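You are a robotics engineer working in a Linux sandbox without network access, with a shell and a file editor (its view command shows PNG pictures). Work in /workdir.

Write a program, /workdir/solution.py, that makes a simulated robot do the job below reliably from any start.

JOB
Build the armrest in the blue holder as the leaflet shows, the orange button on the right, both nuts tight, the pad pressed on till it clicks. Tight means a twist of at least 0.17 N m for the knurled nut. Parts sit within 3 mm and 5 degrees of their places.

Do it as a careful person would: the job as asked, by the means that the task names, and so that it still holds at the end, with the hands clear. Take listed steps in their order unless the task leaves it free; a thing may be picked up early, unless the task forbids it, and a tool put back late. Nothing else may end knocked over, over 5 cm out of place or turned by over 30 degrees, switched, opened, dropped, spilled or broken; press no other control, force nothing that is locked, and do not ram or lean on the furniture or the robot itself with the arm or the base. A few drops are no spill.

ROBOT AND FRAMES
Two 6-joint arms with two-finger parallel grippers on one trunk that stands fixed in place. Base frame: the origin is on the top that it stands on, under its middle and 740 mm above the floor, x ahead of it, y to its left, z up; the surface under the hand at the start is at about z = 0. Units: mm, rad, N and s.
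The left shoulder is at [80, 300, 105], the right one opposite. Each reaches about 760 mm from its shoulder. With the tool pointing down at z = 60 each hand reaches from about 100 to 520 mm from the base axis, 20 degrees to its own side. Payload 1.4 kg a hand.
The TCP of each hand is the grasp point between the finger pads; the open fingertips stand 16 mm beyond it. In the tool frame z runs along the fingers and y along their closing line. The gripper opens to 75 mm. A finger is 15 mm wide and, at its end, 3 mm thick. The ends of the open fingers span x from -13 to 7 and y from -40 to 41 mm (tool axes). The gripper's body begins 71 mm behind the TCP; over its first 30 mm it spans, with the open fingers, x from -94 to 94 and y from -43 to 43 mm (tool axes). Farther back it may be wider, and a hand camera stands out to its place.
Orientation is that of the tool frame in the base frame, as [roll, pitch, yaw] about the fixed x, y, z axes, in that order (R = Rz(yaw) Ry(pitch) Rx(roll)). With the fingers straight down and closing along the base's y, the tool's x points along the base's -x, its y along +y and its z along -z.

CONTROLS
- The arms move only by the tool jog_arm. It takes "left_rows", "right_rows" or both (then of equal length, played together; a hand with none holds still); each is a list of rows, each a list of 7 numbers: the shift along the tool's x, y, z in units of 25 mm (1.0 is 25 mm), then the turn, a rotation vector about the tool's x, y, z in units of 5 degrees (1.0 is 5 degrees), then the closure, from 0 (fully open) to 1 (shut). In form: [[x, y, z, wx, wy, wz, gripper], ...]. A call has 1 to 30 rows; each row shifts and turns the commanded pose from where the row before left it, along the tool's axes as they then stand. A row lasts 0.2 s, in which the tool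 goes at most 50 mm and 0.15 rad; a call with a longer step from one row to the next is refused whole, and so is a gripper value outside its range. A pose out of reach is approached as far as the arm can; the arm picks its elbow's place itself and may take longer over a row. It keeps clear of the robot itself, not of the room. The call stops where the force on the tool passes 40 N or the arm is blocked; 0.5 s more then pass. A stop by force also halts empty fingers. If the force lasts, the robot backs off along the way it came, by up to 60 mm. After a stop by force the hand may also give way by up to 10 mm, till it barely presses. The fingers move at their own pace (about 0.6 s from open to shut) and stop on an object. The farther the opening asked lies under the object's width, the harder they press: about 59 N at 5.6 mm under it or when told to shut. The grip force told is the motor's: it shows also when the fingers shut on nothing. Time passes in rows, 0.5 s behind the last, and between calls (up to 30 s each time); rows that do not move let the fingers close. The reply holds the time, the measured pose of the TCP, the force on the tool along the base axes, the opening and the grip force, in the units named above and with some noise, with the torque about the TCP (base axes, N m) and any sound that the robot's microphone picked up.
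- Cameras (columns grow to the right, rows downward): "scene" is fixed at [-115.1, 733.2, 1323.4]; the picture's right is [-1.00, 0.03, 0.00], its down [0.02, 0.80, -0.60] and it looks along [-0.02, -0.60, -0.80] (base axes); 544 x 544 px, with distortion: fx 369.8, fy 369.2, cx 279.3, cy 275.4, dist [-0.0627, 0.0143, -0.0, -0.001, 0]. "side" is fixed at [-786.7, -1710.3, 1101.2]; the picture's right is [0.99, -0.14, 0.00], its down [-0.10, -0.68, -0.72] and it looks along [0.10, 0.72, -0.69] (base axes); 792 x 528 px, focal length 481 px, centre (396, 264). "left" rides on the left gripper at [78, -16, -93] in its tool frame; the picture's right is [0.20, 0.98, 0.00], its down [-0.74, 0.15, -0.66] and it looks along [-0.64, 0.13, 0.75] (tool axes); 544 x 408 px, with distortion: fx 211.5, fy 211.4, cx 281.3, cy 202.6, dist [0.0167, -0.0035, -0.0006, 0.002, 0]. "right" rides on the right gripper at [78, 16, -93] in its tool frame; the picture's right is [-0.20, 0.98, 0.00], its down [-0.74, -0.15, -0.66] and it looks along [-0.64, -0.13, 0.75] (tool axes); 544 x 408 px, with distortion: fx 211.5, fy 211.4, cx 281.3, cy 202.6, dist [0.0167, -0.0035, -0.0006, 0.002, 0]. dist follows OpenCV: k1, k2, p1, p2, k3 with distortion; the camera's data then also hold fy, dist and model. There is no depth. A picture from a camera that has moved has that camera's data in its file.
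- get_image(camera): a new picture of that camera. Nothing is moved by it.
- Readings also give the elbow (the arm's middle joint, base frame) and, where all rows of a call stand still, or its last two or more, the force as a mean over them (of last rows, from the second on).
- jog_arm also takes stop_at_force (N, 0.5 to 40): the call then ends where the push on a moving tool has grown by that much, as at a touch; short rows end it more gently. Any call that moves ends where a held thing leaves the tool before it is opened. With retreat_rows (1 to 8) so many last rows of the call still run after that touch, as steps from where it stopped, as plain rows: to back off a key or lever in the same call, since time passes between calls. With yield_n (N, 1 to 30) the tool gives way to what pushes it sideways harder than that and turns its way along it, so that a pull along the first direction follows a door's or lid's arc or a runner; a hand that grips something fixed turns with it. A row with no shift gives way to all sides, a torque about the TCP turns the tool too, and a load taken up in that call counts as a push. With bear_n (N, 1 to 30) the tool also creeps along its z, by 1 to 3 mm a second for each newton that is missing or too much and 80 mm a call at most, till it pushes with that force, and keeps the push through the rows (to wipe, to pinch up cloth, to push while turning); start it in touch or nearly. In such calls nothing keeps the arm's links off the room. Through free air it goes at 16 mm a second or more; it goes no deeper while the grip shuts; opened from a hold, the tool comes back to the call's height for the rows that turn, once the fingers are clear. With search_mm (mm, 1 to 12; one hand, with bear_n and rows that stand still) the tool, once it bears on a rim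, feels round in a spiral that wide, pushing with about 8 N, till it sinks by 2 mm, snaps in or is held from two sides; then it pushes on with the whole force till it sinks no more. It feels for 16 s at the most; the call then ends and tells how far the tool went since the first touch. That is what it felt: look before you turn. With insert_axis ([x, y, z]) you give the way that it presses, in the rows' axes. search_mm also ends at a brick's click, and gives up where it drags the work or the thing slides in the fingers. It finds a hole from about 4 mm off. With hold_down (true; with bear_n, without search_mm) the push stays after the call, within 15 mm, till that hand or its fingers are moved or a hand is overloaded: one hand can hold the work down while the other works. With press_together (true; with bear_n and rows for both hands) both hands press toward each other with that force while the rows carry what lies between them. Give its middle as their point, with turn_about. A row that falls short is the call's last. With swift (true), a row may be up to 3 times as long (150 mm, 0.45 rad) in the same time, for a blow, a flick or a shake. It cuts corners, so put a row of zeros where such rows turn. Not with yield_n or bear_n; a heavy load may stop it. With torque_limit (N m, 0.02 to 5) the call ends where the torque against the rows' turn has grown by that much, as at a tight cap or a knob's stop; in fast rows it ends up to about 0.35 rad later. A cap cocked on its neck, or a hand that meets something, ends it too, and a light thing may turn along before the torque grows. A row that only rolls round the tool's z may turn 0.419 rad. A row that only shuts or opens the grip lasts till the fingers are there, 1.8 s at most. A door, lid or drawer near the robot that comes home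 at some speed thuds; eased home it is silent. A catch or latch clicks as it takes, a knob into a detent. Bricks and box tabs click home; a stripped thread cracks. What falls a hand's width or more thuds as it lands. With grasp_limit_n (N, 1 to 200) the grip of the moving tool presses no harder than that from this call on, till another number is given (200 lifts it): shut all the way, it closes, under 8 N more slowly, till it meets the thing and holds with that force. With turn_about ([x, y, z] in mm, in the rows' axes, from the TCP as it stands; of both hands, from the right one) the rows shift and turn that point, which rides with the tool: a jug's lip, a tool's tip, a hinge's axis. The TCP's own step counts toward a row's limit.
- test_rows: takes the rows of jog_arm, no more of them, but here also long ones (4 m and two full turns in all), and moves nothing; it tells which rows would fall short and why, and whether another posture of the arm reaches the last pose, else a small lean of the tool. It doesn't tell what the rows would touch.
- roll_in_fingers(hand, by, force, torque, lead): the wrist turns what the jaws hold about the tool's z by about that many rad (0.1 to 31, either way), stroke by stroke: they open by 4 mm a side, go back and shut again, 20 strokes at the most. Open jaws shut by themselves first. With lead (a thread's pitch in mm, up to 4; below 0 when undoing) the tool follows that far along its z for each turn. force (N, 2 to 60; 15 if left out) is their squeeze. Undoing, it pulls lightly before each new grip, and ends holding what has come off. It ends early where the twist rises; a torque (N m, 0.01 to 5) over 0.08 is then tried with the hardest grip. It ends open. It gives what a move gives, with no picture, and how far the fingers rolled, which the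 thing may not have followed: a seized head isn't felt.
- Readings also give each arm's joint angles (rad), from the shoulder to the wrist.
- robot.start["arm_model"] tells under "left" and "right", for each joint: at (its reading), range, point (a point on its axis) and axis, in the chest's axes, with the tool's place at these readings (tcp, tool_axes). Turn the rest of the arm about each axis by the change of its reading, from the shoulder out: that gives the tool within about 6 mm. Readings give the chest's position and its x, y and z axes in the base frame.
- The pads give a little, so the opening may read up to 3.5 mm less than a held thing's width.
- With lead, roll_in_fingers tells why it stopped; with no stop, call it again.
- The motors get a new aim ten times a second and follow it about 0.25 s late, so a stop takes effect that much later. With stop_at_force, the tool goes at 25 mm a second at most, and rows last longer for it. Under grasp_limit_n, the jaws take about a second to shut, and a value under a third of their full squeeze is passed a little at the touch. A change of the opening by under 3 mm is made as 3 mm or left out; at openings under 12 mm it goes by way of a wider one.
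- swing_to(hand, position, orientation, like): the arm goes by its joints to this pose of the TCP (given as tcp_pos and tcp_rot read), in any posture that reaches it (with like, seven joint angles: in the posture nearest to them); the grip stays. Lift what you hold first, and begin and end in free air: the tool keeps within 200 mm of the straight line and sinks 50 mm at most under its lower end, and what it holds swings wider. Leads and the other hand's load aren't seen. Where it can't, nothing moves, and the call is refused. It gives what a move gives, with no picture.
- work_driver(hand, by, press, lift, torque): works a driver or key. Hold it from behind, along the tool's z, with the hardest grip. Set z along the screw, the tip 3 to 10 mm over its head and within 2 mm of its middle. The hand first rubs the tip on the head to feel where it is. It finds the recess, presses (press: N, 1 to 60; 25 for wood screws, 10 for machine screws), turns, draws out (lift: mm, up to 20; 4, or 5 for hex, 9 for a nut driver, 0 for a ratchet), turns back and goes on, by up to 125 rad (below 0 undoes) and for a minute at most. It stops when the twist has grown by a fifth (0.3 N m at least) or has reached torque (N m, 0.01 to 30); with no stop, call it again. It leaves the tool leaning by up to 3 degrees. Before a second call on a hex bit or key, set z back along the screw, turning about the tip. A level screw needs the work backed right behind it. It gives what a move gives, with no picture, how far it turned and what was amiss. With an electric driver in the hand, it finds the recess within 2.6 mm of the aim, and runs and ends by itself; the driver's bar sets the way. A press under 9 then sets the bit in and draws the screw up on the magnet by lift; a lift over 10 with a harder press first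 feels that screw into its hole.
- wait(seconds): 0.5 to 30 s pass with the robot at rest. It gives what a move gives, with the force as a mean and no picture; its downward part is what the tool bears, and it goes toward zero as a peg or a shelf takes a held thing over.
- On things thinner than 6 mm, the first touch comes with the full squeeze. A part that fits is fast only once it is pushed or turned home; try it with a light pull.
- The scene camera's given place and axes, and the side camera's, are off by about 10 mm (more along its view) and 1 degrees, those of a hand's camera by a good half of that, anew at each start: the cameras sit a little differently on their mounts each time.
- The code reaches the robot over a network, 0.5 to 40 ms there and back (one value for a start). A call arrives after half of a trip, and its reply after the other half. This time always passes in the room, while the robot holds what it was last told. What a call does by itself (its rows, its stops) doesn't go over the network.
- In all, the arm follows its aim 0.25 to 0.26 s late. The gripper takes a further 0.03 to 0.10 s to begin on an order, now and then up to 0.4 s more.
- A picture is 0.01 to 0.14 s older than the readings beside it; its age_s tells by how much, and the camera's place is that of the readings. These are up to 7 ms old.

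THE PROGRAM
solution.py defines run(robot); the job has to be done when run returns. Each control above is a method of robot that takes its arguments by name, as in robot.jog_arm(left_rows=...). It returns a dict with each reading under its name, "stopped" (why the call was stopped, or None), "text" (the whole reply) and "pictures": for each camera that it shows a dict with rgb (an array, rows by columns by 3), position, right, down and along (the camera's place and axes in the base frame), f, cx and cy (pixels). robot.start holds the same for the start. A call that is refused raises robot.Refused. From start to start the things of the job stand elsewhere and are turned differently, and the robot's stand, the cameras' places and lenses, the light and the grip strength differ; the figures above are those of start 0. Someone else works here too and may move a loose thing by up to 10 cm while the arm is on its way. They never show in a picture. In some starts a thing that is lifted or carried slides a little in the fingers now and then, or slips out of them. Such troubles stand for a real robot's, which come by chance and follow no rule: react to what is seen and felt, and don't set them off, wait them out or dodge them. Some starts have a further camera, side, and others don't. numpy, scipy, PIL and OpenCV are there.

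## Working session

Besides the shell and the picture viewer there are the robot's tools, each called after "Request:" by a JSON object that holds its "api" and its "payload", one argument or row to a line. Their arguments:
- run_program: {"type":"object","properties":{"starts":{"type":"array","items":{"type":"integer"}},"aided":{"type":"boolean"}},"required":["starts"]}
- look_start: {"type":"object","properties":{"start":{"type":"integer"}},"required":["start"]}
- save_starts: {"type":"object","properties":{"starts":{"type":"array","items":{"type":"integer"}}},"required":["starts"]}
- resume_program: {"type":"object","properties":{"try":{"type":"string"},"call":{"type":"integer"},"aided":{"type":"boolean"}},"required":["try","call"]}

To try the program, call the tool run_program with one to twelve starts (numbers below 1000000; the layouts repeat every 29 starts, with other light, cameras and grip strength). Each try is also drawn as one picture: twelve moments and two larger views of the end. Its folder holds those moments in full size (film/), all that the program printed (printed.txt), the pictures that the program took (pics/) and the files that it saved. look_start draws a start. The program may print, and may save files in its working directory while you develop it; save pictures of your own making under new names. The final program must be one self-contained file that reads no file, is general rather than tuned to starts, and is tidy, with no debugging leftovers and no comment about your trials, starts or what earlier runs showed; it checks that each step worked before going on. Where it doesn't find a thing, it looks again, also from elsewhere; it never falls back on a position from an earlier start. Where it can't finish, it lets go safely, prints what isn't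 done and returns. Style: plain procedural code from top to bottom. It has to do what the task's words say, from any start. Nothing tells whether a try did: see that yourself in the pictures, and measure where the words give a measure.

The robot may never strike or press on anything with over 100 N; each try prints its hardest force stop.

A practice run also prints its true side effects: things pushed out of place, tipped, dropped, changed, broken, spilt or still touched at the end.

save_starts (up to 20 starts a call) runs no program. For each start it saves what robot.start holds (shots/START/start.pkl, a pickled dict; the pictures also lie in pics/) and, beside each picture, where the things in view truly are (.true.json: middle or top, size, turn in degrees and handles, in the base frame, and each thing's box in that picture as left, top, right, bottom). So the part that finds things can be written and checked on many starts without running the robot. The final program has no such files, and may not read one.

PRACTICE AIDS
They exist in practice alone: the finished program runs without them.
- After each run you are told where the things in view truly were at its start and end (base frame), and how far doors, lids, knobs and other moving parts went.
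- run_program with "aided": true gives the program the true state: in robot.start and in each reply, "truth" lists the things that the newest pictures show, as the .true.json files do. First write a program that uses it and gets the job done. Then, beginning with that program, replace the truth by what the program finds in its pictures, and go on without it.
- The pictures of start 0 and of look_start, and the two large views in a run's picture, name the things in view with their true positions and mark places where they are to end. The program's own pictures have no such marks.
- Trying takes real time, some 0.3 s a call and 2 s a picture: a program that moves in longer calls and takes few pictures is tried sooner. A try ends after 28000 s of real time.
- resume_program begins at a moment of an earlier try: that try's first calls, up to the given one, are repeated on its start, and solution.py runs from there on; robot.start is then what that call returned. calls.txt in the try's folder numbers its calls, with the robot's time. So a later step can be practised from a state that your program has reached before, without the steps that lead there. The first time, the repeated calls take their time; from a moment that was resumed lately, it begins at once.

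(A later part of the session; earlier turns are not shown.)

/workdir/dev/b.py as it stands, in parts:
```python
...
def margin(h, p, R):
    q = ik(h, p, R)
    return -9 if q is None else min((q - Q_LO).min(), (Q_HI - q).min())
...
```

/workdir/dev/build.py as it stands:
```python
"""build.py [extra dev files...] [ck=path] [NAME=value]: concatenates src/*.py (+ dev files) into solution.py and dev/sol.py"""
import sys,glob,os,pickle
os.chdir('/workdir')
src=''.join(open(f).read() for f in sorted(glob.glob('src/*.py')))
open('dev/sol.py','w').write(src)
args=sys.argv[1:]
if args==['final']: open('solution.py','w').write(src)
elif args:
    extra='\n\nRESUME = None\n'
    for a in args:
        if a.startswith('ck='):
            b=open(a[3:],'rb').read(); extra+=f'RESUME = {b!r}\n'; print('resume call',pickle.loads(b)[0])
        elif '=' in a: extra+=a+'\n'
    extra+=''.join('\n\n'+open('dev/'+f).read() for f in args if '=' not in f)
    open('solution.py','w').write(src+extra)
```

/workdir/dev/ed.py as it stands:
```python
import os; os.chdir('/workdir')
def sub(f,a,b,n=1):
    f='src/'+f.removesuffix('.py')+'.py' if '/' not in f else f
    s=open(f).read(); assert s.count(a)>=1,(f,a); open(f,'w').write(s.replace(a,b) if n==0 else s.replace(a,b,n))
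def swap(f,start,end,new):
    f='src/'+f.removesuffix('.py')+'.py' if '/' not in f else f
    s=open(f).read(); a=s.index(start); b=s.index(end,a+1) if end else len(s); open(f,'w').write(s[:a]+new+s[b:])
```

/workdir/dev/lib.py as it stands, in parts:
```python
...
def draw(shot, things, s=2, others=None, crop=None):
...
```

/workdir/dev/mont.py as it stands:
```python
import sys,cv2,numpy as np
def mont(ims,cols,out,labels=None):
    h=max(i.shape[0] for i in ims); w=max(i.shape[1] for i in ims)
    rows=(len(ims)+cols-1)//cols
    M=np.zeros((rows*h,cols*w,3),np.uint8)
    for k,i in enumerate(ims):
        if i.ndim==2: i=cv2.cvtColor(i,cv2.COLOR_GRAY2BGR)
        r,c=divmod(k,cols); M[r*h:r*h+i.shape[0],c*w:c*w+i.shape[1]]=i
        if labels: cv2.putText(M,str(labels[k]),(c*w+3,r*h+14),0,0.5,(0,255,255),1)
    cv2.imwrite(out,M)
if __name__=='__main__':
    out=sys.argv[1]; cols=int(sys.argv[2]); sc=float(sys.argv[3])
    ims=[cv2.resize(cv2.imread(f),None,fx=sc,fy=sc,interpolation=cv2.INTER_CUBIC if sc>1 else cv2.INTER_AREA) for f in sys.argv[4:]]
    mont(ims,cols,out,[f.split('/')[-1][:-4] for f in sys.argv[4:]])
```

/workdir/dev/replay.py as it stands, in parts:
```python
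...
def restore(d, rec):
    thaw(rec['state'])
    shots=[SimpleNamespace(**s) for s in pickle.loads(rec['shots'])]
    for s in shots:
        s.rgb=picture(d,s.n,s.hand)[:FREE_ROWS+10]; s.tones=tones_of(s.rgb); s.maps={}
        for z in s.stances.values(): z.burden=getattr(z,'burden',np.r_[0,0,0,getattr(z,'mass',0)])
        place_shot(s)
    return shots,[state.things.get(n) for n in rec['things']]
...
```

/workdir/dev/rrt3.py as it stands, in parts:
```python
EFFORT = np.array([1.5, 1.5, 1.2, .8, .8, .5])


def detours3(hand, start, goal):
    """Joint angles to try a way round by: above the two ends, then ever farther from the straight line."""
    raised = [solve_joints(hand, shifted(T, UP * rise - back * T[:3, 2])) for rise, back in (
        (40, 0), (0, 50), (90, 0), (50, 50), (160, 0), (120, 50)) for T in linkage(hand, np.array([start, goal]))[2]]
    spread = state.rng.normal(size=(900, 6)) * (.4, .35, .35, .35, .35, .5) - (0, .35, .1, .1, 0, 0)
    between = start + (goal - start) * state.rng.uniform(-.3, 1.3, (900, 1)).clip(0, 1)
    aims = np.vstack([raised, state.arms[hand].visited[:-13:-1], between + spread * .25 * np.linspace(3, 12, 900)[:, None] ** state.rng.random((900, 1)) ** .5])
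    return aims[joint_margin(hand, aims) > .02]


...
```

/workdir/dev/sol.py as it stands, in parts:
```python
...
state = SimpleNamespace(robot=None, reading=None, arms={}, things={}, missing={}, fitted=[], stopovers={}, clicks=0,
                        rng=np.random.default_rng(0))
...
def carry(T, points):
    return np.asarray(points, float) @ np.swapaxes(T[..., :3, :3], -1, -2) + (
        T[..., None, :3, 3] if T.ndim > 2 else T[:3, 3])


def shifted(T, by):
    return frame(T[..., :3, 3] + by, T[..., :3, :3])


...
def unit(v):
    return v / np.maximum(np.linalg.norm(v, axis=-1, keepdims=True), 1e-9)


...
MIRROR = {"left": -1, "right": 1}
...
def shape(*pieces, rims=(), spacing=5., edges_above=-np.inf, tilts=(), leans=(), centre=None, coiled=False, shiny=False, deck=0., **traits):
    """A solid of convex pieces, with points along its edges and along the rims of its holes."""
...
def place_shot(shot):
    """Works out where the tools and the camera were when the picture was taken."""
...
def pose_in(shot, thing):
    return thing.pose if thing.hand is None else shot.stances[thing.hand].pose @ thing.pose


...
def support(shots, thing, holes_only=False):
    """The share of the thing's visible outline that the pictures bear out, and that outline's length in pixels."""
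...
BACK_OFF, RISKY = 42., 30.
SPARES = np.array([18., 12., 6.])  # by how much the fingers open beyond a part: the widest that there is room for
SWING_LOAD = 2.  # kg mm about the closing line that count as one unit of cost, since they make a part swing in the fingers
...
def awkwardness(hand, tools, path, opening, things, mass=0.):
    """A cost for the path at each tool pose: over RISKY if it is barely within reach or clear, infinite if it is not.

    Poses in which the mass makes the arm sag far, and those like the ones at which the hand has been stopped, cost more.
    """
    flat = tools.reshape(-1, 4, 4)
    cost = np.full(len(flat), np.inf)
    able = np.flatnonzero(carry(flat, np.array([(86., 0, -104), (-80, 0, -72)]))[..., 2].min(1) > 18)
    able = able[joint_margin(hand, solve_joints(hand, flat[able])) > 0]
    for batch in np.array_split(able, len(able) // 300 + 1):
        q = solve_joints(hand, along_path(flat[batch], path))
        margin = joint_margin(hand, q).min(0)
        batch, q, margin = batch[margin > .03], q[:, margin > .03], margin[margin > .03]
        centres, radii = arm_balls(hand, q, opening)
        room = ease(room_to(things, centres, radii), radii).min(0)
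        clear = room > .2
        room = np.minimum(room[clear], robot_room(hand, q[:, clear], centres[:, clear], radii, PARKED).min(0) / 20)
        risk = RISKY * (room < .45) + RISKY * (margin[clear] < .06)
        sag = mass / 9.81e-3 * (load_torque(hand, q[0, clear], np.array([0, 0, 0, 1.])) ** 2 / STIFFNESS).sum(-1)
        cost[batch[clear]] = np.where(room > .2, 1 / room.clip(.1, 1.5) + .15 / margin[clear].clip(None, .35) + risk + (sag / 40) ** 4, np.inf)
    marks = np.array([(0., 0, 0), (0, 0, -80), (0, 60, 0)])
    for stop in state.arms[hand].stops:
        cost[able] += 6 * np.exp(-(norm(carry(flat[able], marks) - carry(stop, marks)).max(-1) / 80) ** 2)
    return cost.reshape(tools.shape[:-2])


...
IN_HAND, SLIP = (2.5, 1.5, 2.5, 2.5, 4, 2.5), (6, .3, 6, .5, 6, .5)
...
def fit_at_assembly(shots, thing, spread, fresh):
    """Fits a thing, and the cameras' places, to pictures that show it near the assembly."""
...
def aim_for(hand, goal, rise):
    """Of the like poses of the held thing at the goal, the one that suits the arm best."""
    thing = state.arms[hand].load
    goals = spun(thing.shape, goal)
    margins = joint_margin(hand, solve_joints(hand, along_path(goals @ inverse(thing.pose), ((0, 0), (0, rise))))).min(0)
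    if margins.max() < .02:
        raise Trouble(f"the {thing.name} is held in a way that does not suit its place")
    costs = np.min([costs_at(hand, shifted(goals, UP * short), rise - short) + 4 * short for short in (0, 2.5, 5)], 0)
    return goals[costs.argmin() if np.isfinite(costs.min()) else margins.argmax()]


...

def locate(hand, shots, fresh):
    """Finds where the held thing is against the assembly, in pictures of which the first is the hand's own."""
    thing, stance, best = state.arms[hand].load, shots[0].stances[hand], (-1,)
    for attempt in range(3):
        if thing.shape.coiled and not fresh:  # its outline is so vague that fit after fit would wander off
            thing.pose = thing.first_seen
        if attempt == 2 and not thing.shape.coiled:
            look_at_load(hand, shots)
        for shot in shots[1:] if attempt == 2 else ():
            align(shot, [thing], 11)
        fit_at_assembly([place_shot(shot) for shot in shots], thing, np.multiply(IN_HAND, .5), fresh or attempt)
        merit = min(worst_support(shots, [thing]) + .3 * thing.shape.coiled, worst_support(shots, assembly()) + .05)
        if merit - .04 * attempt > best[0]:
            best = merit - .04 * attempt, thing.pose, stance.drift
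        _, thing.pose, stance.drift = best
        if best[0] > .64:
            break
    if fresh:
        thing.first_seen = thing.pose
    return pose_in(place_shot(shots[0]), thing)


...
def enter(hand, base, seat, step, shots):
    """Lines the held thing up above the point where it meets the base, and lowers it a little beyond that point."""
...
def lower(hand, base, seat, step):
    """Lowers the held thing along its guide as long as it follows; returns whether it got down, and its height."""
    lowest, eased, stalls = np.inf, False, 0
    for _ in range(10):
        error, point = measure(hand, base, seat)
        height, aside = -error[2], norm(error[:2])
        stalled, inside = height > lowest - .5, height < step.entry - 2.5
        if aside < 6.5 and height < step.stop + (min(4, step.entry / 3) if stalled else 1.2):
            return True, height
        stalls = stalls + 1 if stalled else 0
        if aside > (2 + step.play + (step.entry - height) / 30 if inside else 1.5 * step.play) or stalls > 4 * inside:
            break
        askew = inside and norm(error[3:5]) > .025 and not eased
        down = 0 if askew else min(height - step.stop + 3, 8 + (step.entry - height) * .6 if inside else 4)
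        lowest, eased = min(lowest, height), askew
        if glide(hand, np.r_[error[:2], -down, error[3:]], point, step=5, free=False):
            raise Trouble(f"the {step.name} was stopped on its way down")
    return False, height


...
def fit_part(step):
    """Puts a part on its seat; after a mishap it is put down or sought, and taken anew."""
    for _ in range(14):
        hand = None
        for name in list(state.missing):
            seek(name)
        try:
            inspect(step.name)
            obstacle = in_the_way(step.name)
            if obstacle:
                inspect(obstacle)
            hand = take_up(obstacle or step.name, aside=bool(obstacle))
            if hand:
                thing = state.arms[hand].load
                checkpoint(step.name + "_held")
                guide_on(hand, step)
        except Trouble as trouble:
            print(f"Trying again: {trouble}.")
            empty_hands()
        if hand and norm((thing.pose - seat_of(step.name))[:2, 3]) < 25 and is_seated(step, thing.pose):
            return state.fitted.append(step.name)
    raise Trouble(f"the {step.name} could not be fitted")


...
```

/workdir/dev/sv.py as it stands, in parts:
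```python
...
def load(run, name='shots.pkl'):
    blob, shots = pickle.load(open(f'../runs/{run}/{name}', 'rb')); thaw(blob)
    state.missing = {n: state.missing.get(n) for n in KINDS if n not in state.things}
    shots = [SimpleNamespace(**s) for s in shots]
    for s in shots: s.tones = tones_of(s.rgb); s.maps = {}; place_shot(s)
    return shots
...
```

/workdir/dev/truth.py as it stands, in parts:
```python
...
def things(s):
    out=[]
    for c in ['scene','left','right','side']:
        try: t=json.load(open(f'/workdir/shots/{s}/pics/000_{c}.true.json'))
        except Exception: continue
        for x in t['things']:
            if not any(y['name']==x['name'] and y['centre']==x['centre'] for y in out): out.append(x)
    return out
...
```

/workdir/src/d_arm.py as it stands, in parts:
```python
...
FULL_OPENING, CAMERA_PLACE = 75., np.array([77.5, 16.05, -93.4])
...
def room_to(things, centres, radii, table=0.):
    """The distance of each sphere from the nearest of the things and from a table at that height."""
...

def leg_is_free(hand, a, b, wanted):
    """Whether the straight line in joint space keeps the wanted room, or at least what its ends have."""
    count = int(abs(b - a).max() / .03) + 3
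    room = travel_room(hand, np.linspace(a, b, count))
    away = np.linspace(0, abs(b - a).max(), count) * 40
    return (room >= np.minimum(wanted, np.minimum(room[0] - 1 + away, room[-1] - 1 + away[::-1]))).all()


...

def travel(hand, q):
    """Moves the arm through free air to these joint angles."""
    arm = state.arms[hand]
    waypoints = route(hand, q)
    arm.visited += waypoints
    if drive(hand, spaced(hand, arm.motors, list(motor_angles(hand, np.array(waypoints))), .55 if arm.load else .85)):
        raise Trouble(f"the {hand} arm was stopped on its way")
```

```bash
cd /workdir/dev && export OPENBLAS_NUM_THREADS=1 && cat > e.py <<'E'
from ed import *
s = open('dev/rrt3.py').read().replace('route3', 'route').replace('detours3', 'detours')
s = s.replace('EFFORT = np.array([1.5, 1.5, 1.2, .8, .8, .5])\n\n\n', '')
swap('d_arm', 'def leg_is_free(', 'def travel(hand, q)', '# ---------------------------------------------------------------- finding a way\n\nEFFORT = np.array([1.5, 1.5, 1.2, .8, .8, .5])\n\n\n' + s + '\n\n')
E
python e.py && python build.py && grep -n "leg_is_free" ../src/*.py; sed -n '/finding a way/,$p' ../src/d_arm.py; grep -n "spring\|Trying" ../runs/048_start150/log.txt | sed -n 1,80p
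```

```text
# ---------------------------------------------------------------- finding a way

EFFORT = np.array([1.5, 1.5, 1.2, .8, .8, .5])


def detours(hand, start, goal):
    """Joint angles to try a way round by: above the two ends, then ever farther from the straight line."""
    raised = [solve_joints(hand, shifted(T, UP * rise - back * T[:3, 2])) for rise, back in (
        (40, 0), (0, 50), (90, 0), (50, 50), (160, 0), (120, 50)) for T in linkage(hand, np.array([start, goal]))[2]]
    spread = state.rng.normal(size=(900, 6)) * (.4, .35, .35, .35, .35, .5) - (0, .35, .1, .1, 0, 0)
    between = start + (goal - start) * state.rng.uniform(-.3, 1.3, (900, 1)).clip(0, 1)
    aims = np.vstack([raised, state.arms[hand].visited[:-13:-1], between + spread * .25 * np.linspace(3, 12, 900)[:, None] ** state.rng.random((900, 1)) ** .5])
    return aims[joint_margin(hand, aims) > .02]


def route(hand, goal, wanted=22.):
    """Waypoints in joint space to the goal, clear of all that is known: free legs grow from both ends until they meet."""
    start = state.arms[hand].q
    ends = np.array([start, goal])
    end_room = travel_room(hand, ends)

    def reach(a, b):
        """How far the straight line keeps the wanted room, or near the ends the room that those have."""
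        line = np.linspace(a, b, int(abs(b - a).max() / .03) + 3)
        needed = np.minimum(wanted, (end_room - 1 + 40 * abs(line[:, None] - ends).max(-1)).min(-1))
        blocked = np.flatnonzero(travel_room(hand, line) < needed)
        return line[blocked[0] * 2 // 3] if len(blocked) else b

    def shortened(path):
        points, kept = [*np.concatenate([np.linspace(a, b, 3, False) for a, b in zip(path, path[1:])]), path[-1]], [0]
        while kept[-1] < len(points) - 1:
            onward = range(len(points) - 1, kept[-1], -1)
            kept.append(next((i for i in onward if reach(points[kept[-1]], points[i]) is points[i]), kept[-1] + 1))
        return [points[i] for i in kept]

    if reach(start, goal) is goal:
        return [goal]
    trees, aims = ([[start]], [[goal]]), detours(hand, start, goal)
    for aim in (aim for batch in np.array_split(aims, 30) for aim in batch[travel_room(hand, batch) > wanted]):
        paths = [min(tree, key=lambda path: norm((path[-1] - aim) * EFFORT)) for tree in trees]
        tips = [reach(path[-1], aim) for path in paths]
        if tips[0] is tips[1]:
            return shortened(shortened(paths[1] + [aim] + paths[0][::-1])[::-1])[1:]
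        for tree, path, tip in zip(trees, paths, tips):
            if abs(tip - path[-1]).max() > .1:
                tree.append(path + [tip])
    if wanted > 10:
        return route(hand, goal, wanted / 2)
    raise Trouble(f"no free way for the {hand} arm")


def travel(hand, q):
    """Moves the arm through free air to these joint angles."""
    arm = state.arms[hand]
    waypoints = route(hand, q)
    arm.visited += waypoints
    if drive(hand, spaced(hand, arm.motors, list(motor_angles(hand, np.array(waypoints))), .55 if arm.load else .85)):
        raise Trouble(f"the {hand} arm was stopped on its way")
87:  spring     147  | [148  83   6] y-44 t0 c0.65 s0.78 m0.51 | [148  83   6] y101 t0 c0.64 s0.77 m0.50 | [148  83   5] y-117 t90 c0.63 s0.47 m0.25
88:  inspect spring left 3 [147.88  83.19   5.57] 0 False 0.78
89:move spring right 3.3 10.8 None [-0.64  0.   -0.77]
90:  pick spring [ 0.46 56.27] [ 0.65 -0.09 -0.33 -0.    0.    0.  ] 309
91:  pick spring [ 0.55 66.19] [ 1.14 -0.15 -0.79 -0.02 -0.01 -0.  ] 311
94:== checkpoint spring_held call 315 t 585.4 cpu 157
96:  guide spring [ -0.2  -2.5 -18.1  -0.2  -0.2  -0. ] [[0.93, 0.29], [0.95, 0.84]] 321
97:  guide spring [ 0.2  1.7 -7.4  0.6 -0.9  1.5] [[0.55, 0.09], [0.95, 0.86]] 324
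98:  guide spring [ 0.6 -1.6 -9.9 -0.2 -0.8  0.6] [[0.57, 0.05], [0.96, 0.88]] 327
99:  guide spring [  0.1  -1.  -12.4   0.2  -0.3  -0.5] [[0.72, 0.12], [0.96, 0.85]] 330
100:  guide spring [-0.6 -1.6 -7.9 -0.8  0.6 -0.8] [[0.57, 0.07], [0.95, 0.85]] 333
101:  guide spring [ -2.3  -3.5 -18.4  -1.1   0.7  -0.9] [[0.92, 0.35], [0.95, 0.87]] 336
102:  guide spring [ -1.   -2.1 -11.8  -0.1  -0.2  -0.3] [[0.76, 0.11], [0.95, 0.87]] 339
103:  guide spring [ -0.5  -1.3 -11.4   0.1  -0.3  -0.3] [[0.7, 0.11], [0.95, 0.87]] 342
104:  guide spring [ -0.5  -1.2 -11.4   0.1  -0.3  -0.3] [[0.69, 0.08], [0.95, 0.88]] 345
105:  guide spring [-0.6 -1.4 -8.1 -0.9  0.4 -0.2] [[0.58, 0.05], [0.95, 0.87]] 348
106:  guide spring [-0.6 -1.3 -8.1 -0.8  0.4 -0.1] [[0.57, 0.06], [0.94, 0.85]] 351
107:  guide spring [ -1.5  -0.8 -16.5  -0.8   0.3   0.3] [[0.92, 0.32], [0.95, 0.86]] 354
108:  guide spring [ -0.6  -1.1 -12.9  -0.3  -0.3   0.1] [[0.85, 0.23], [0.96, 0.87]] 357
109:  guide spring [-0.4 -1.  -8.  -1.3  0.3  0.2] [[0.65, 0.07], [0.94, 0.88]] 360
110:  guide spring [-0.5 -1.3 -8.  -1.   0.4 -0.1] [[0.61, 0.05], [0.95, 0.89]] 363
111:Trying again: the spring does not go onto the button.
114:  guide spring [  0.9   1.2 -16.6   0.2  -0.7  -0.1] [[0.67, 0.32, 0.16], [0.94, 0.85, 0.84]] 375
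115:  guide spring [ -0.9   1.8 -13.1   0.2  -0.1  -1.2] [[0.54, 0.36], [0.95, 0.88]] 378
116:  guide spring [  0.3   0.1 -12.2  -0.3  -0.3  -2.2] [[0.45, 0.17], [0.89, 0.85]] 381
117:  guide spring [-1.6 -3.6 -2.1 -0.5  0.  -2.9] [[0.0, 0.06], [0.87, 0.89]] 384
118:  seated spring [ 0.46 -0.03  1.42] [ 0.33 93.47]
120:  seated spring [-0.84  0.38  5.78] [  0.22 312.84]
121:  seated spring [-0.26  0.62  0.06] [  0.15 185.71]
123:  spring     191  | [282  75 207] y-5 t90 c0.74 s0.71 m0.45 | [282  75 207] y-156 t0 c0.70 s0.50 m0.35
124:  spring     193  | [281  75 207] y174 t90 c0.74 s0.76 m0.48 | [281  76 207] y89 t0 c0.74 s0.50 m0.37 | [282  76 207] y103 t0 c0.76 s0.36 m0.27
125:  inspect spring left 3 [281.45  75.32 206.66] 90 False 0.76
126:Trying again: no hand can take the spring to its seat.
127:  spring     201  | [281  74 207] y171 t90 c0.73 s0.64 m0.40 | [280  73 207] y129 t0 c0.70 s0.38 m0.27 | [281  73 207] y-150 t0 c0.71 s0.35 m0.25
128:  inspect spring left 3 [281.16  73.51 206.54] 90 False 0.64
129:Trying again: no hand can take the spring to its seat.
130:  spring     210  | [282  75 207] y175 t90 c0.74 s0.60 m0.38 | [282  74 207] y84 t0 c0.74 s0.46 m0.34 | [282  75 207] y54 t0 c0.71 s0.44 m0.32
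131:  inspect spring left 3 [281.52  75.4  206.85] 90 False 0.6
132:Trying again: no hand can take the spring to its seat.
133:  spring     218  | [280  75 207] y174 t90 c0.72 s0.67 m0.41 | [280  76 207] y133 t0 c0.73 s0.46 m0.34 | [280  76 207] y149 t0 c0.69 s0.42 m0.29
134:  inspect spring left 3 [280.32  75.21 206.75] 90 False 0.67
135:Trying again: no hand can take the spring to its seat.
136:  spring     226  | [281  74 207] y173 t90 c0.75 s0.65 m0.41 | [281  75 207] y131 t0 c0.74 s0.54 m0.40 | [282  75 207] y149 t0 c0.71 s0.54 m0.38
137:  inspect spring left 3 [280.94  74.31 206.66] 90 False 0.65
138:Trying again: no hand can take the spring to its seat.
139:  spring     233  | [279  75 207] y-6 t90 c0.77 s0.74 m0.49 | [280  75 207] y107 t0 c0.79 s0.49 m0.38 | [280  75 207] y17 t0 c0.73 s0.49 m0.36
140:  inspect spring left 3 [279.49  74.63 206.8 ] 90 False 0.74
141:Trying again: no hand can take the spring to its seat.
142:  spring     242  | [280  75 206] y-4 t90 c0.71 s0.77 m0.47 | [280  75 207] y-5 t0 c0.75 s0.51 m0.38 | [280  75 207] y104 t0 c0.76 s0.50 m0.38
143:  inspect spring left 3 [280.38  75.12 206.47] 90 False 0.77
144:Trying again: no hand can take the spring to its seat.
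145:  spring     251  | [281  75 207] y174 t90 c0.70 s0.74 m0.44 | [280  76 207] y14 t0 c0.71 s0.41 m0.29 | [280  76 207] y75 t0 c0.70 s0.42 m0.29
146:  inspect spring left 3 [280.54  74.81 206.84] 90 False 0.74
147:Trying again: no hand can take the spring to its seat.
148:  spring     260  | [279  75 207] y-4 t90 c0.73 s0.73 m0.46 | [279  76 207] y-91 t0 c0.72 s0.56 m0.41 | [279  76 207] y-14 t0 c0.72 s0.56 m0.40
149:  inspect spring left 3 [279.35  75.38 207.08] 90 False 0.73
150:Trying again: no hand can take the spring to its seat.
151:  spring     270  | [281  75 207] y175 t90 c0.74 s0.76 m0.48 | [281  74 207] y94 t0 c0.76 s0.53 m0.41 | [281  78 207] y-64 t0 c0.74 s0.54 m0.40
152:  inspect spring left 3 [280.88  74.61 206.69] 90 False 0.76
153:Trying again: no hand can take the spring to its seat.
154:  spring     280  | [280  74 207] y-5 t90 c0.70 s0.76 m0.45 | [280  75 207] y-47 t0 c0.75 s0.52 m0.39 | [280  74 207] y41 t0 c0.75 s0.52 m0.39
155:  inspect spring left 3 [279.63  74.23 206.95] 90 False 0.76
156:Trying again: no hand can take the spring to its seat.
157:  spring     289  | [280  77 207] y-6 t90 c0.71 s0.75 m0.46 | [280  75 207] y-141 t0 c0.72 s0.45 m0.32 | [280  75 207] y97 t0 c0.73 s0.37 m0.27
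158:  inspect spring left 3 [280.28  76.67 206.58] 90 False 0.75
159:move spring left 47.6 11.5 [154.5  -59.72   5.4 ] [ 0. -1.  0.]
160:  pick spring [ 0.56 45.08] [-0.01 -1.96 -0.09  0.   -0.    0.04] 495
161:  pick spring [ 0.86 51.48] [-0.18 -2.76  0.1  -0.02  0.   -0.41] 497
166:  spring     315  | [149 -52   6] y35 t0 c0.62 s0.55 m0.34 | [149 -52   6] y91 t0 c0.58 s0.53 m0.31 | [148 -51   5] y-90 t90 c0.56 s0.35 m0.17
167:  inspect spring right 3 [148.83 -51.76   5.62] 0 False 0.55
168:move spring left 3.3 10.8 None [-0.64  0.   -0.77]
169:  pick spring [ 0.42 63.17] [-0.61 -0.1   0.07 -0.   -0.01 -0.  ] 521
170:  pick spring [ 0.32 72.83] [-1.35 -0.35  0.38 -0.01 -0.   -0.01] 523
172:Trying again: the spring is not between the fingers.
179:<run_path>.Trouble: the spring could not be fitted
```

```bash
cd /workdir/dev && export OPENBLAS_NUM_THREADS=1 && cat zoom.py; cat ../src/c_parts.py; python zoom.py 48:150 60 321 324 330 336 375 384
```

```text
"""zoom.py RUN:START size n...: enlarged crops round the first fitted thing, with (n) or without (np) the overlay"""
import sys
A=sys.argv; sys.argv=['x']; __name__='m'; exec(open('replay.py').read())
d=rundir(A[1]); LOG,F=pickle.load(open(d+'/log.pkl','rb')); size=int(A[2]); ims=[]; lab=[]
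for n in A[3:]:
    rec=[f for f in F if f['n']<=int(n.rstrip('p'))][-1]; shots,things=restore(d,rec)
    for t,p in zip(things,rec['after']): t.pose=p
    for h,x in rec['drift'].items(): shots[-1].stances[h].drift=x
    for s in shots:
        place_shot(s); ims.append(draw(s,[] if n[-1]=='p' else things,s=400/size,crop=(carry(pose_in(s,things[0]),things[0].shape.middle),size,size))); lab.append(f'{rec["n"]} {s.hand}')
mont(ims,4,'../view/a.png',lab)


# ---------------------------------------------------------------- the things on the table

def site(point, axis, width, bite, dislike=0.):
    """A place to grip: the fingers close along that axis, and the point lies bite mm beyond the TCP."""
    return SimpleNamespace(point=np.array(point, float), axis=axis, width=width, bite=bite, dislike=dislike)


STUD_X, BUTTON_X, HEAD_TOP, STUD_TOP = 75., 47., 101., 135.
ROUND = 24
SHAPES = {
    "holder": shape(block((-26.5, 134), 95, (0, 11.7)), bevelled((-20, -4), (-41, 41), (11.7, 42), 2),
                    *[bevelled((-4, 30), y, (11.7, 42), 2) for y in ((25.7, 41), (-41, -25.7))],
                    *[peg(x, 0, (11.7, 7.8), (23.3, 7.8), (26, 4.4)) for x in (60, 100)],
                    *[block((43, 66.5), y, (0, 7.8)) for y in ((47.5, 70), (-70, -47.5))],
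                    *[peg(55.5, y, (7.8, 10), (10, 10)) for y in (59, -59)], spins=1, deck=11.7),
    "bracket": shape(block((3, 120), 50, (0, 6)), block(6, 50, (0, 48)),
                     np.vstack([block(6, 40, (48, 163)), oblong(2.5, 36.5, 165)]),
                     rims=[(circle(x, 0, 6, 9.5), UP) for x in (60, 100)], spins=1, mass=.55, shiny=True, centre=(28, 0, 44), tilts=[(0, 90), (0, -90), (1, -90)],
                     sites=[site((0, 0, z), 0, 6, 2) for z in (75, 110, 145)] + [site((0, 0, z), 1, 40, 6) for z in (75, 110, 145)]
                     + [site((x, 0, 3), 2, 6, 2) for x in (40, 80)] + [site((0, 0, 30), 1, 50, 6), site((35, 0, 4), 1, 50, 12, 5)]),
    "sleeve": shape(rounded(54, 24, 40, 2), spacing=4, spins=2, mass=.04, tilts=[(0, 90), (1, 90)],
                    rims=[(oblong(40.7, 6.6, z), side * UP) for z, side in ((40, 1), (0, -1))],
                    sites=[site((x, 0, 22), 1, 24, 5) for x in (-10, 0, 10)] + [site((0, 0, 22), 0, 54, 8, .3)]),
    "column": shape(tube(56.1, 26.1, 95, 1.8), block(176, 40, (95, HEAD_TOP)),
                    *[peg(x, 0, (HEAD_TOP, 13.8), (121, 13.8)) for x in (STUD_X, -STUD_X)],
                    *[peg(x, 0, (121, 5.5), (133.7, 5.5), (STUD_TOP, 4)) for x in (STUD_X, -STUD_X)],
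                    rims=[(circle(BUTTON_X, 0, z, 21.3), side * UP) for z, side in ((HEAD_TOP, 1), (95, -1))],
                    spins=1, mass=.15, centre=(0, 0, 65), tilts=[(0, 85.7), (0, -85.7)],
                    sites=[site((x, 0, 98), 1, 40, 3, .3) for x in (0, -25, 25, -55, 55)] + [site((0, 0, z), axis, width, bite)
                           for z in (45, 65) for axis, width, bite in ((1, 26, 4), (0, 56, 7))]),
    "button": shape(peg(0, 0, (0, 14), (2.8, 20), (22, 20)), peg(0, 0, (22, 28), (30, 28)),
                    peg(0, 0, (30, 6), (35.3, 6), (37.2, 3.8)), spacing=3, spins=ROUND, mass=.015,
                    tilts=[(0, 78.5), (0, 162)],
                    sites=[site((0, 0, 27), 1, 28, 11)]),
    "spring": shape(peg(0, 0, (0, 10.8), (11.5, 10.8)), spacing=1.5, spins=ROUND, mass=.002, coiled=True, tilts=[(0, 90)],
                    sites=[site((0, 0, 8.5), 1, 10.8, 12.5), site((0, 0, 5.75), 2, 11.5, 14, 4), site((0, 0, 5.75), 2, 11.5, 17, 8)]),
    "cover": shape(block(183, 47, (0, 26)), rims=[(circle(x, 0, 26, 7.6), UP) for x in (STUD_X, -STUD_X)],
                   spins=2, mass=.06, tilts=[(0, 90)], sites=[site((x, 0, 15), 1, 47, 6) for x in (0, -30, 30, -60, 60)]),
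    "nut": shape(peg(0, 0, (.1, 22.5), (10.9, 22.5)), spacing=3, spins=ROUND, mass=.02, tilts=[(0, 90)], leans=[(0, 36)],
                 rims=[(circle(0, 0, z, 6.5), side * UP) for z, side in ((11, 1), (0, -1))],
                 sites=[site((0, 0, 7.5), 1, 21.8, 11.5), site((0, 0, 9), 1, 21.8, 12.5, 4)]),
    "pad": shape(rounded(215, 58, 31, 4.7), spins=2, mass=.1, tilts=[(0, 90)], sites=[site((x, 0, 17), 1, 58, 6) for x in (0, -35, 35, -70, 70)]),
    "stand": shape(block(120, 70, (0, 11.7)), block(38.5, 5, (11.7, 31)), spins=2, deck=11.7),
    "board": shape(block(210, 50, (0, 8)), spins=2, deck=8.),
    "leaflet": shape(np.vstack([block((-96, 96), 420, (0, 4)), oblong((57, 61), 420, 258)]), spacing=10, spins=1),
    "wall": shape(block((0, 50), 3000, (0, 900)), spacing=500),
}
FLAT_TOPS = {"bracket": 6., "column": HEAD_TOP, "button": 30., "cover": 26.}
KINDS = {name: name.split()[-1] for name in ("leaflet", "holder", "pad", "column", "cover", "button", "sleeve", "board", "stand",
                                             "bracket", "first nut", "second nut", "spring")}

# Brightness, redness and yellowness against the table's, as logarithms, and how much each of them varies.
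COLOURS = {
    "table": ((-.05, 0, 0), (.2, .017, .03)),
    "holder": ((-.35, -.3, -.45), (.35, .06, .08)),
    "bracket": ((.16, -.095, -.175), (.45, .028, .048)),
    "sleeve": ((.1, -.072, -.108), (.4, .027, .045)),
    "column": ((-.97, -.085, -.175), (.3, .045, .075)),
    "button": ((-.35, .32, .47), (.45, .09, .17)),
    "spring": ((0, -.08, -.15), (.35, .03, .055)),
    "cover": ((-.05, -.124, -.245), (.28, .02, .035)),
    "nut": ((-.42, .1, .56), (.4, .05, .18)),
    "pad": ((-.84, -.11, -.22), (.28, .03, .045)),
    "stand": ((-.05, .052, .14), (.24, .02, .042)),
    "board": ((.1, .035, .106), (.2, .018, .042)),
}
```

View /workdir/view/a.png

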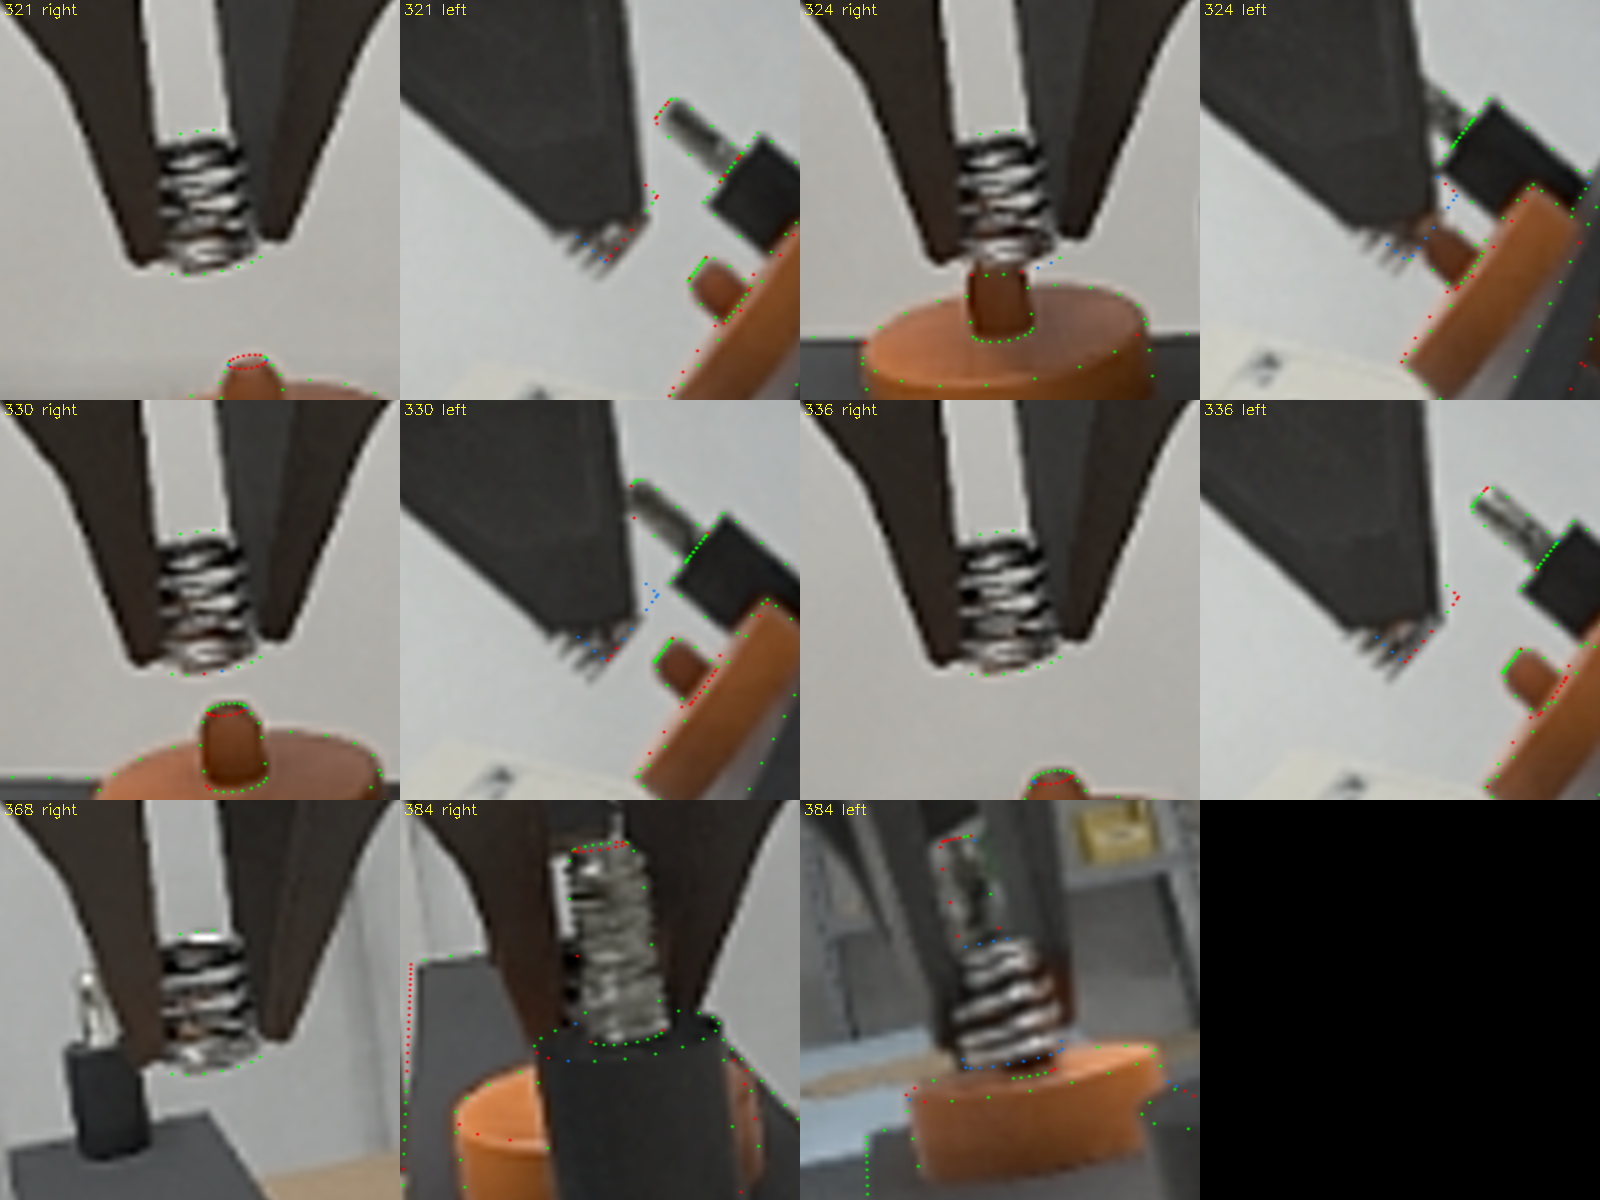

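```bash
cd /workdir/dev && export OPENBLAS_NUM_THREADS=1 && cat > t6.py <<'E'
import sys
A=sys.argv; sys.argv=['x']; __name__='m'; exec(open('replay.py').read())
ims=[]; lab=[]
for d in sorted(glob.glob('../runs/04[58]_*')):
    LOG,F=pickle.load(open(d+'/log.pkl','rb'))
    recs=[f for f in F if f['things'][:1]==['spring'] and len(f['things'])>1]
    if not recs: continue
    rec=recs[0]; shots,things=restore(d,rec)
    if things[0].hand is None: continue
    for t,p in zip(things,rec['after']): t.pose=p
    for h,x in rec['drift'].items(): shots[-1].stances[h].drift=x
    for s in shots: place_shot(s)
    t=things[0]; p0=t.pose; ray=unit(carry(p0,t.shape.middle)-state.arms[t.hand].mount[:3,3])
    offs=np.arange(-5,5.1,1); sc=[]
    for o in offs:
        t.pose=shifted(p0,ray*o); sh,l=support(shots[1:],t); sc.append((sh,l))
    sc=np.array(sc); m=sc[:,0]*sc[:,1]; b=offs[(sc[:,0]*sc[:,1]/(sc[:,1]+10)).argmax()]
    print(d[8:], b, carry(p0,t.shape.middle).round(1), (sc[:,0]*100).round().astype(int), sc[:,1].round().astype(int))
    s=shots[-1]; t.pose=shifted(p0,ray*b)
    ims.append(draw(s,[t],s=400/50,crop=(carry(pose_in(s,t),t.shape.middle),50,50))); lab.append(f'{d[8:]} {b}')
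mont(ims,4,'../view/a.png',lab)
E
python t6.py
```

```text
045_start160 0.0 [ 1.8  0.4 15.2] [13 22 31 42 58 82 53 36 23 16  7] [44 46 45 45 44 46 46 43 45 44 46]
045_start164 0.0 [ 0.1 -0.4 14.1] [ 8 16 21 31 67 90 68 39 23 12  4] [26 31 27 30 30 32 32 32 34 40 41]
045_start165 0.0 [ 0.8 -0.2 14.9] [12 16 26 38 53 90 60 37 22 11  5] [45 41 41 44 43 46 43 42 45 49 53]
045_start166 0.0 [-0.4 -0.1 14.1] [ 0  0  8 19 27 41 33 17 28 33 15] [12 18 22 27 44 45 45 45 47 51 55]
045_start167 1.0 [ 0.  -0.4 14.1] [ 0  5 11 24 34 53 53 29 13 10 13] [15 18 25 31 44 45 47 48 52 54 56]
045_start168 0.0 [ 4.   0.1 13. ] [ 8 11 21 28 48 77 48 32 22 12  6] [58 52 51 51 51 50 49 52 48 51 50]
045_start169 0.0 [ 1.4  0.1 14.7] [ 7 13 25 34 48 67 53 35 23 17 10] [35 40 38 40 40 42 44 45 50 55 58]
048_start123 0.0 [ 2.   0.  14.3] [ 7 10 15 32 54 81 51 28 14  6  2] [41 44 44 43 46 43 42 44 41 41 43]
048_start150 3.0 [ 0.6  0.1 12.8] [26 20 20 23 29 29 25 42 65 54 31] [15 18 17 18 18 20 21 22 23 26 29]
048_start163 2.0 [ 2.1  0.1 17.2] [11  7  4 14 23 22 26 30 22 11  5] [42 41 41 41 40 40 40 42 45 49 51]
048_start170 0.0 [ 0.6  0.1 14.8] [11 15 16 28 44 76 60 43 24 10  5] [41 43 46 46 45 48 48 51 56 61 61]
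048_start171 0.0 [ 0.7  0.  13.4] [15 16 24 29 47 64 59 43 34 26 18] [25 23 25 27 27 29 29 30 32 35 39]
048_start173 2.0 [-0.2  0.1 14.5] [ 7  9 11 17 29 45 65 80 38 24 14] [33 32 35 41 37 41 40 49 51 56 62]
048_start174 0.0 [ 1.4  0.  13.7] [17 16 14 18 15 29 19 11  4  6  7] [32 36 38 35 38 37 39 37 41 45 47]
```

View /workdir/view/a.png

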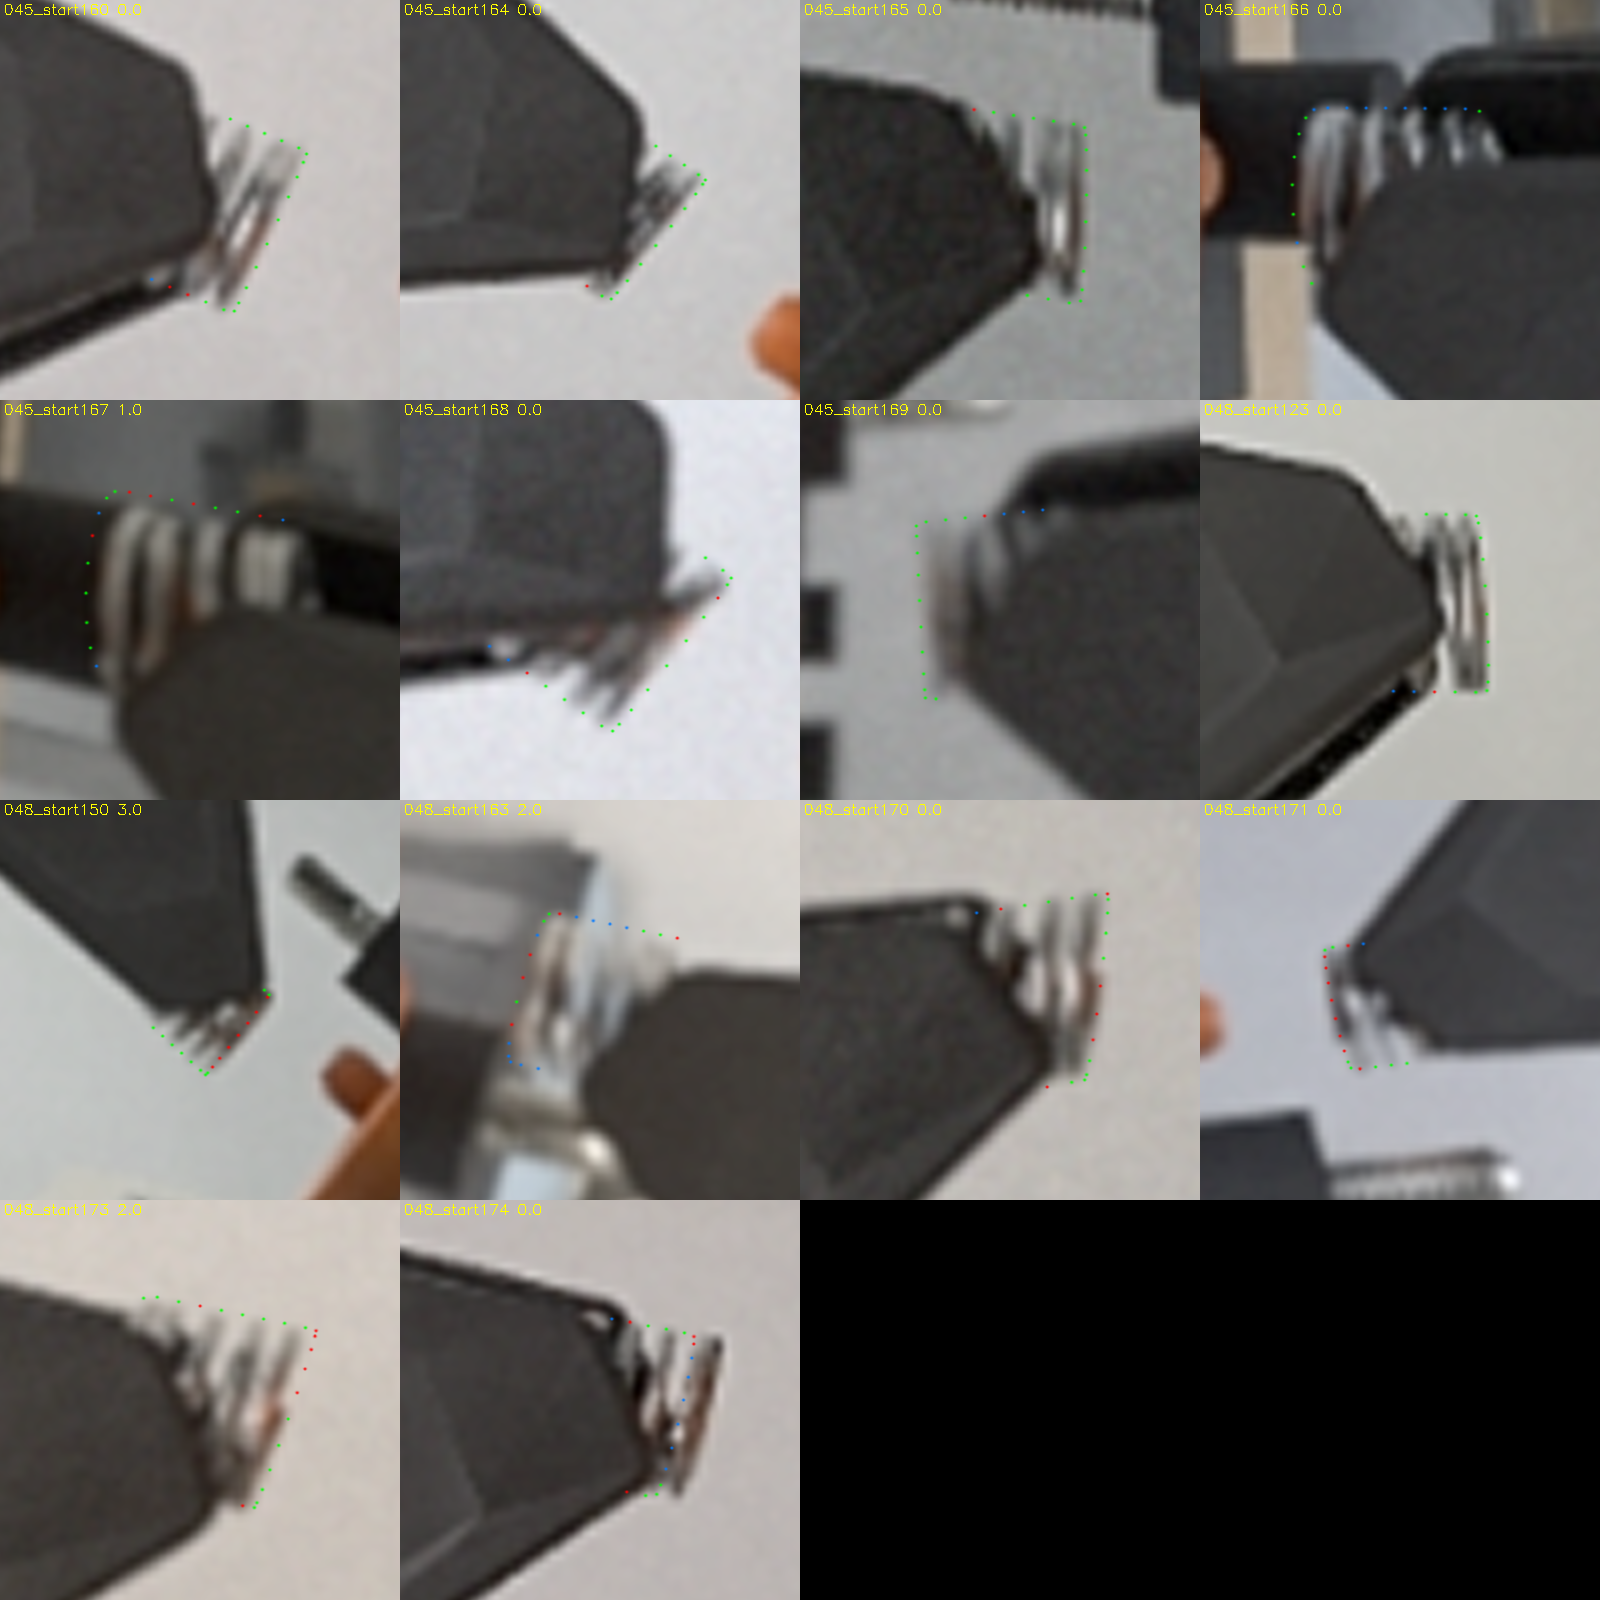

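```bash
cd /workdir/dev && export OPENBLAS_NUM_THREADS=1 && cat > e.py <<'E'
from ed import *
sub('i_handle', '''def locate(hand, shots, fresh):''', '''def nearer_or_farther(thing, pose, by):
    """The pose of a held thing, shifted along the line of sight of the hand's own camera, which cannot tell the difference."""
    return shifted(pose, by * unit(carry(pose, thing.shape.middle) - state.arms[thing.hand].mount[:3, 3]))


def find_coil(shots, thing):
    """Moves a held spring along its own camera's line of sight to where the other pictures show it best."""
    start, ranked = thing.pose, []
    for by in np.arange(-5., 6):
        thing.pose = nearer_or_farther(thing, start, by)
        shown, length = support(shots[1:], thing)
        ranked.append((shown * length / (length + 10) - .02 * abs(by), by))
    thing.pose = nearer_or_farther(thing, start, max(ranked)[1])
    fit_at_assembly(shots, thing, np.multiply(IN_HAND, .5), fresh=False)


def locate(hand, shots, fresh):''')
sub('i_handle', '''    if fresh:
        thing.first_seen = thing.pose
''', '''    if fresh and thing.shape.coiled:
        find_coil([place_shot(shot) for shot in shots], thing)
        thing.first_seen = thing.pose
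''')
sub('i_handle', '''    for attempt in range(3):
        enter(hand, base, seat, step, None if attempt else shots)
''', '''    thing = state.arms[hand].load
    for attempt, by in enumerate((0, 2.5, -5)):
        if attempt and thing.shape.coiled:
            thing.first_seen = nearer_or_farther(thing, thing.first_seen, by)
        enter(hand, base, seat, step, None if attempt else shots)
''')
sub('i_handle', '''    lowest, eased, stalls = np.inf, False, 0
''', '''    lowest, eased, stalls, leeway = np.inf, False, 0, 3. if state.arms[hand].load.shape.coiled else 6.5
''')
sub('i_handle', 'if aside < 6.5 and height', 'if aside < leeway and height')
sub('g_plan', '''        cost[batch[clear]] = np.where(room > .2, 1 / room.clip(.1, 1.5) + .15 / margin[clear].clip(None, .35) + risk + (sag / 40) ** 4, np.inf)
''', '''        blind = room_to(things, carry(flat[batch[clear]], SIGHT_LINE * (1, MIRROR[hand], 1)), 3., -np.inf).min(-1) < 0
        cramp = 1 / room.clip(.1, 1.5) + .15 / margin[clear].clip(None, .35)
        cost[batch[clear]] = np.where(room > .2, cramp + risk + (sag / 40) ** 4 + 3 * blind, np.inf)
''')
sub('g_plan', '''    Poses in which the mass makes the arm sag far, and those like the ones at which the hand has been stopped, cost more.
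''', '''    Poses cost more if the mass makes the arm sag far, if the camera's view is barred or if the hand was stopped at a like one.
''')
sub('g_plan', '''SPARES = ''', '''SIGHT_LINE = np.linspace(CAMERA_PLACE, (0, 0, 12), 15)[5:-2]
SPARES = ''')
sub('k_job', 'for _ in range(14):', 'for _ in range(24):')
E
python e.py && python build.py && python feas.py 045_start163 048_start150 048_start170 048_start172 045_start167 2>&1 | tail; cd .. && python dev/build.py lib.py spy.py x_job.py
```

```text
18 [ 270. -199.] bra:[button]r42>l22>l5w6x0l45 sle:l5w24x-10l45 col:r20>r16>l12w40x-53l55 but:r39w28x-4l45 spr:r5w11x-1l35 cov:r14>l11w47x61l45 fir:r11>r8w22x2l40/r65 sec:r6w22x4l30/l105 pad:r18>l14w58x71l45 148s 312
5 [281.  93.] bra:l4w6x0l55 sle:l9>l4w54x-0l45 col:l9>r5w40x-2l50 but:r5w28x4l40 spr:r3w11x2l40 cov:r7w47x-1l40 fir:r5w22x3l35/r110 sec:l5w22x3l40/l80 pad:r4w58x-1l40 53s 312
25 [275. -90.] bra:l4w6x0l30 sle:r5w24x10l45 col:l8>l4w40x2l50 but:r7>l3w28x-4l40 spr:l3w11x-2l40 cov:r7>l3w47x-1l40 fir:r6w22x-1l35/r80 sec:r5w22x3l35/l115 pad:r7>l4w58x1l40 51s 312
27 [274.  99.] bra:l4w6x0l50 sle:l8w24x-9l35 col:l8>r5w40x-2l50 but:r3w28x-4l40 spr:r3w11x4l40 cov:r7w47x-1l40 fir:l5w22x-4l35/r115 sec:r10>l6w22x3l35/l80 pad:r4w58x-1l40 45s 312
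22 [281.  -1.] bra:r9>l4w6x0l40 sle:l5w54x-0l45 col:r13w40x53l65 but:r3w28x1l40 spr:r3w11x5l45 cov:l4w47x-1l40 fir:r6w22x-1l30/r100 sec:l5w22x-3l35/l100 pad:r4w58x1l40 41s 312
```

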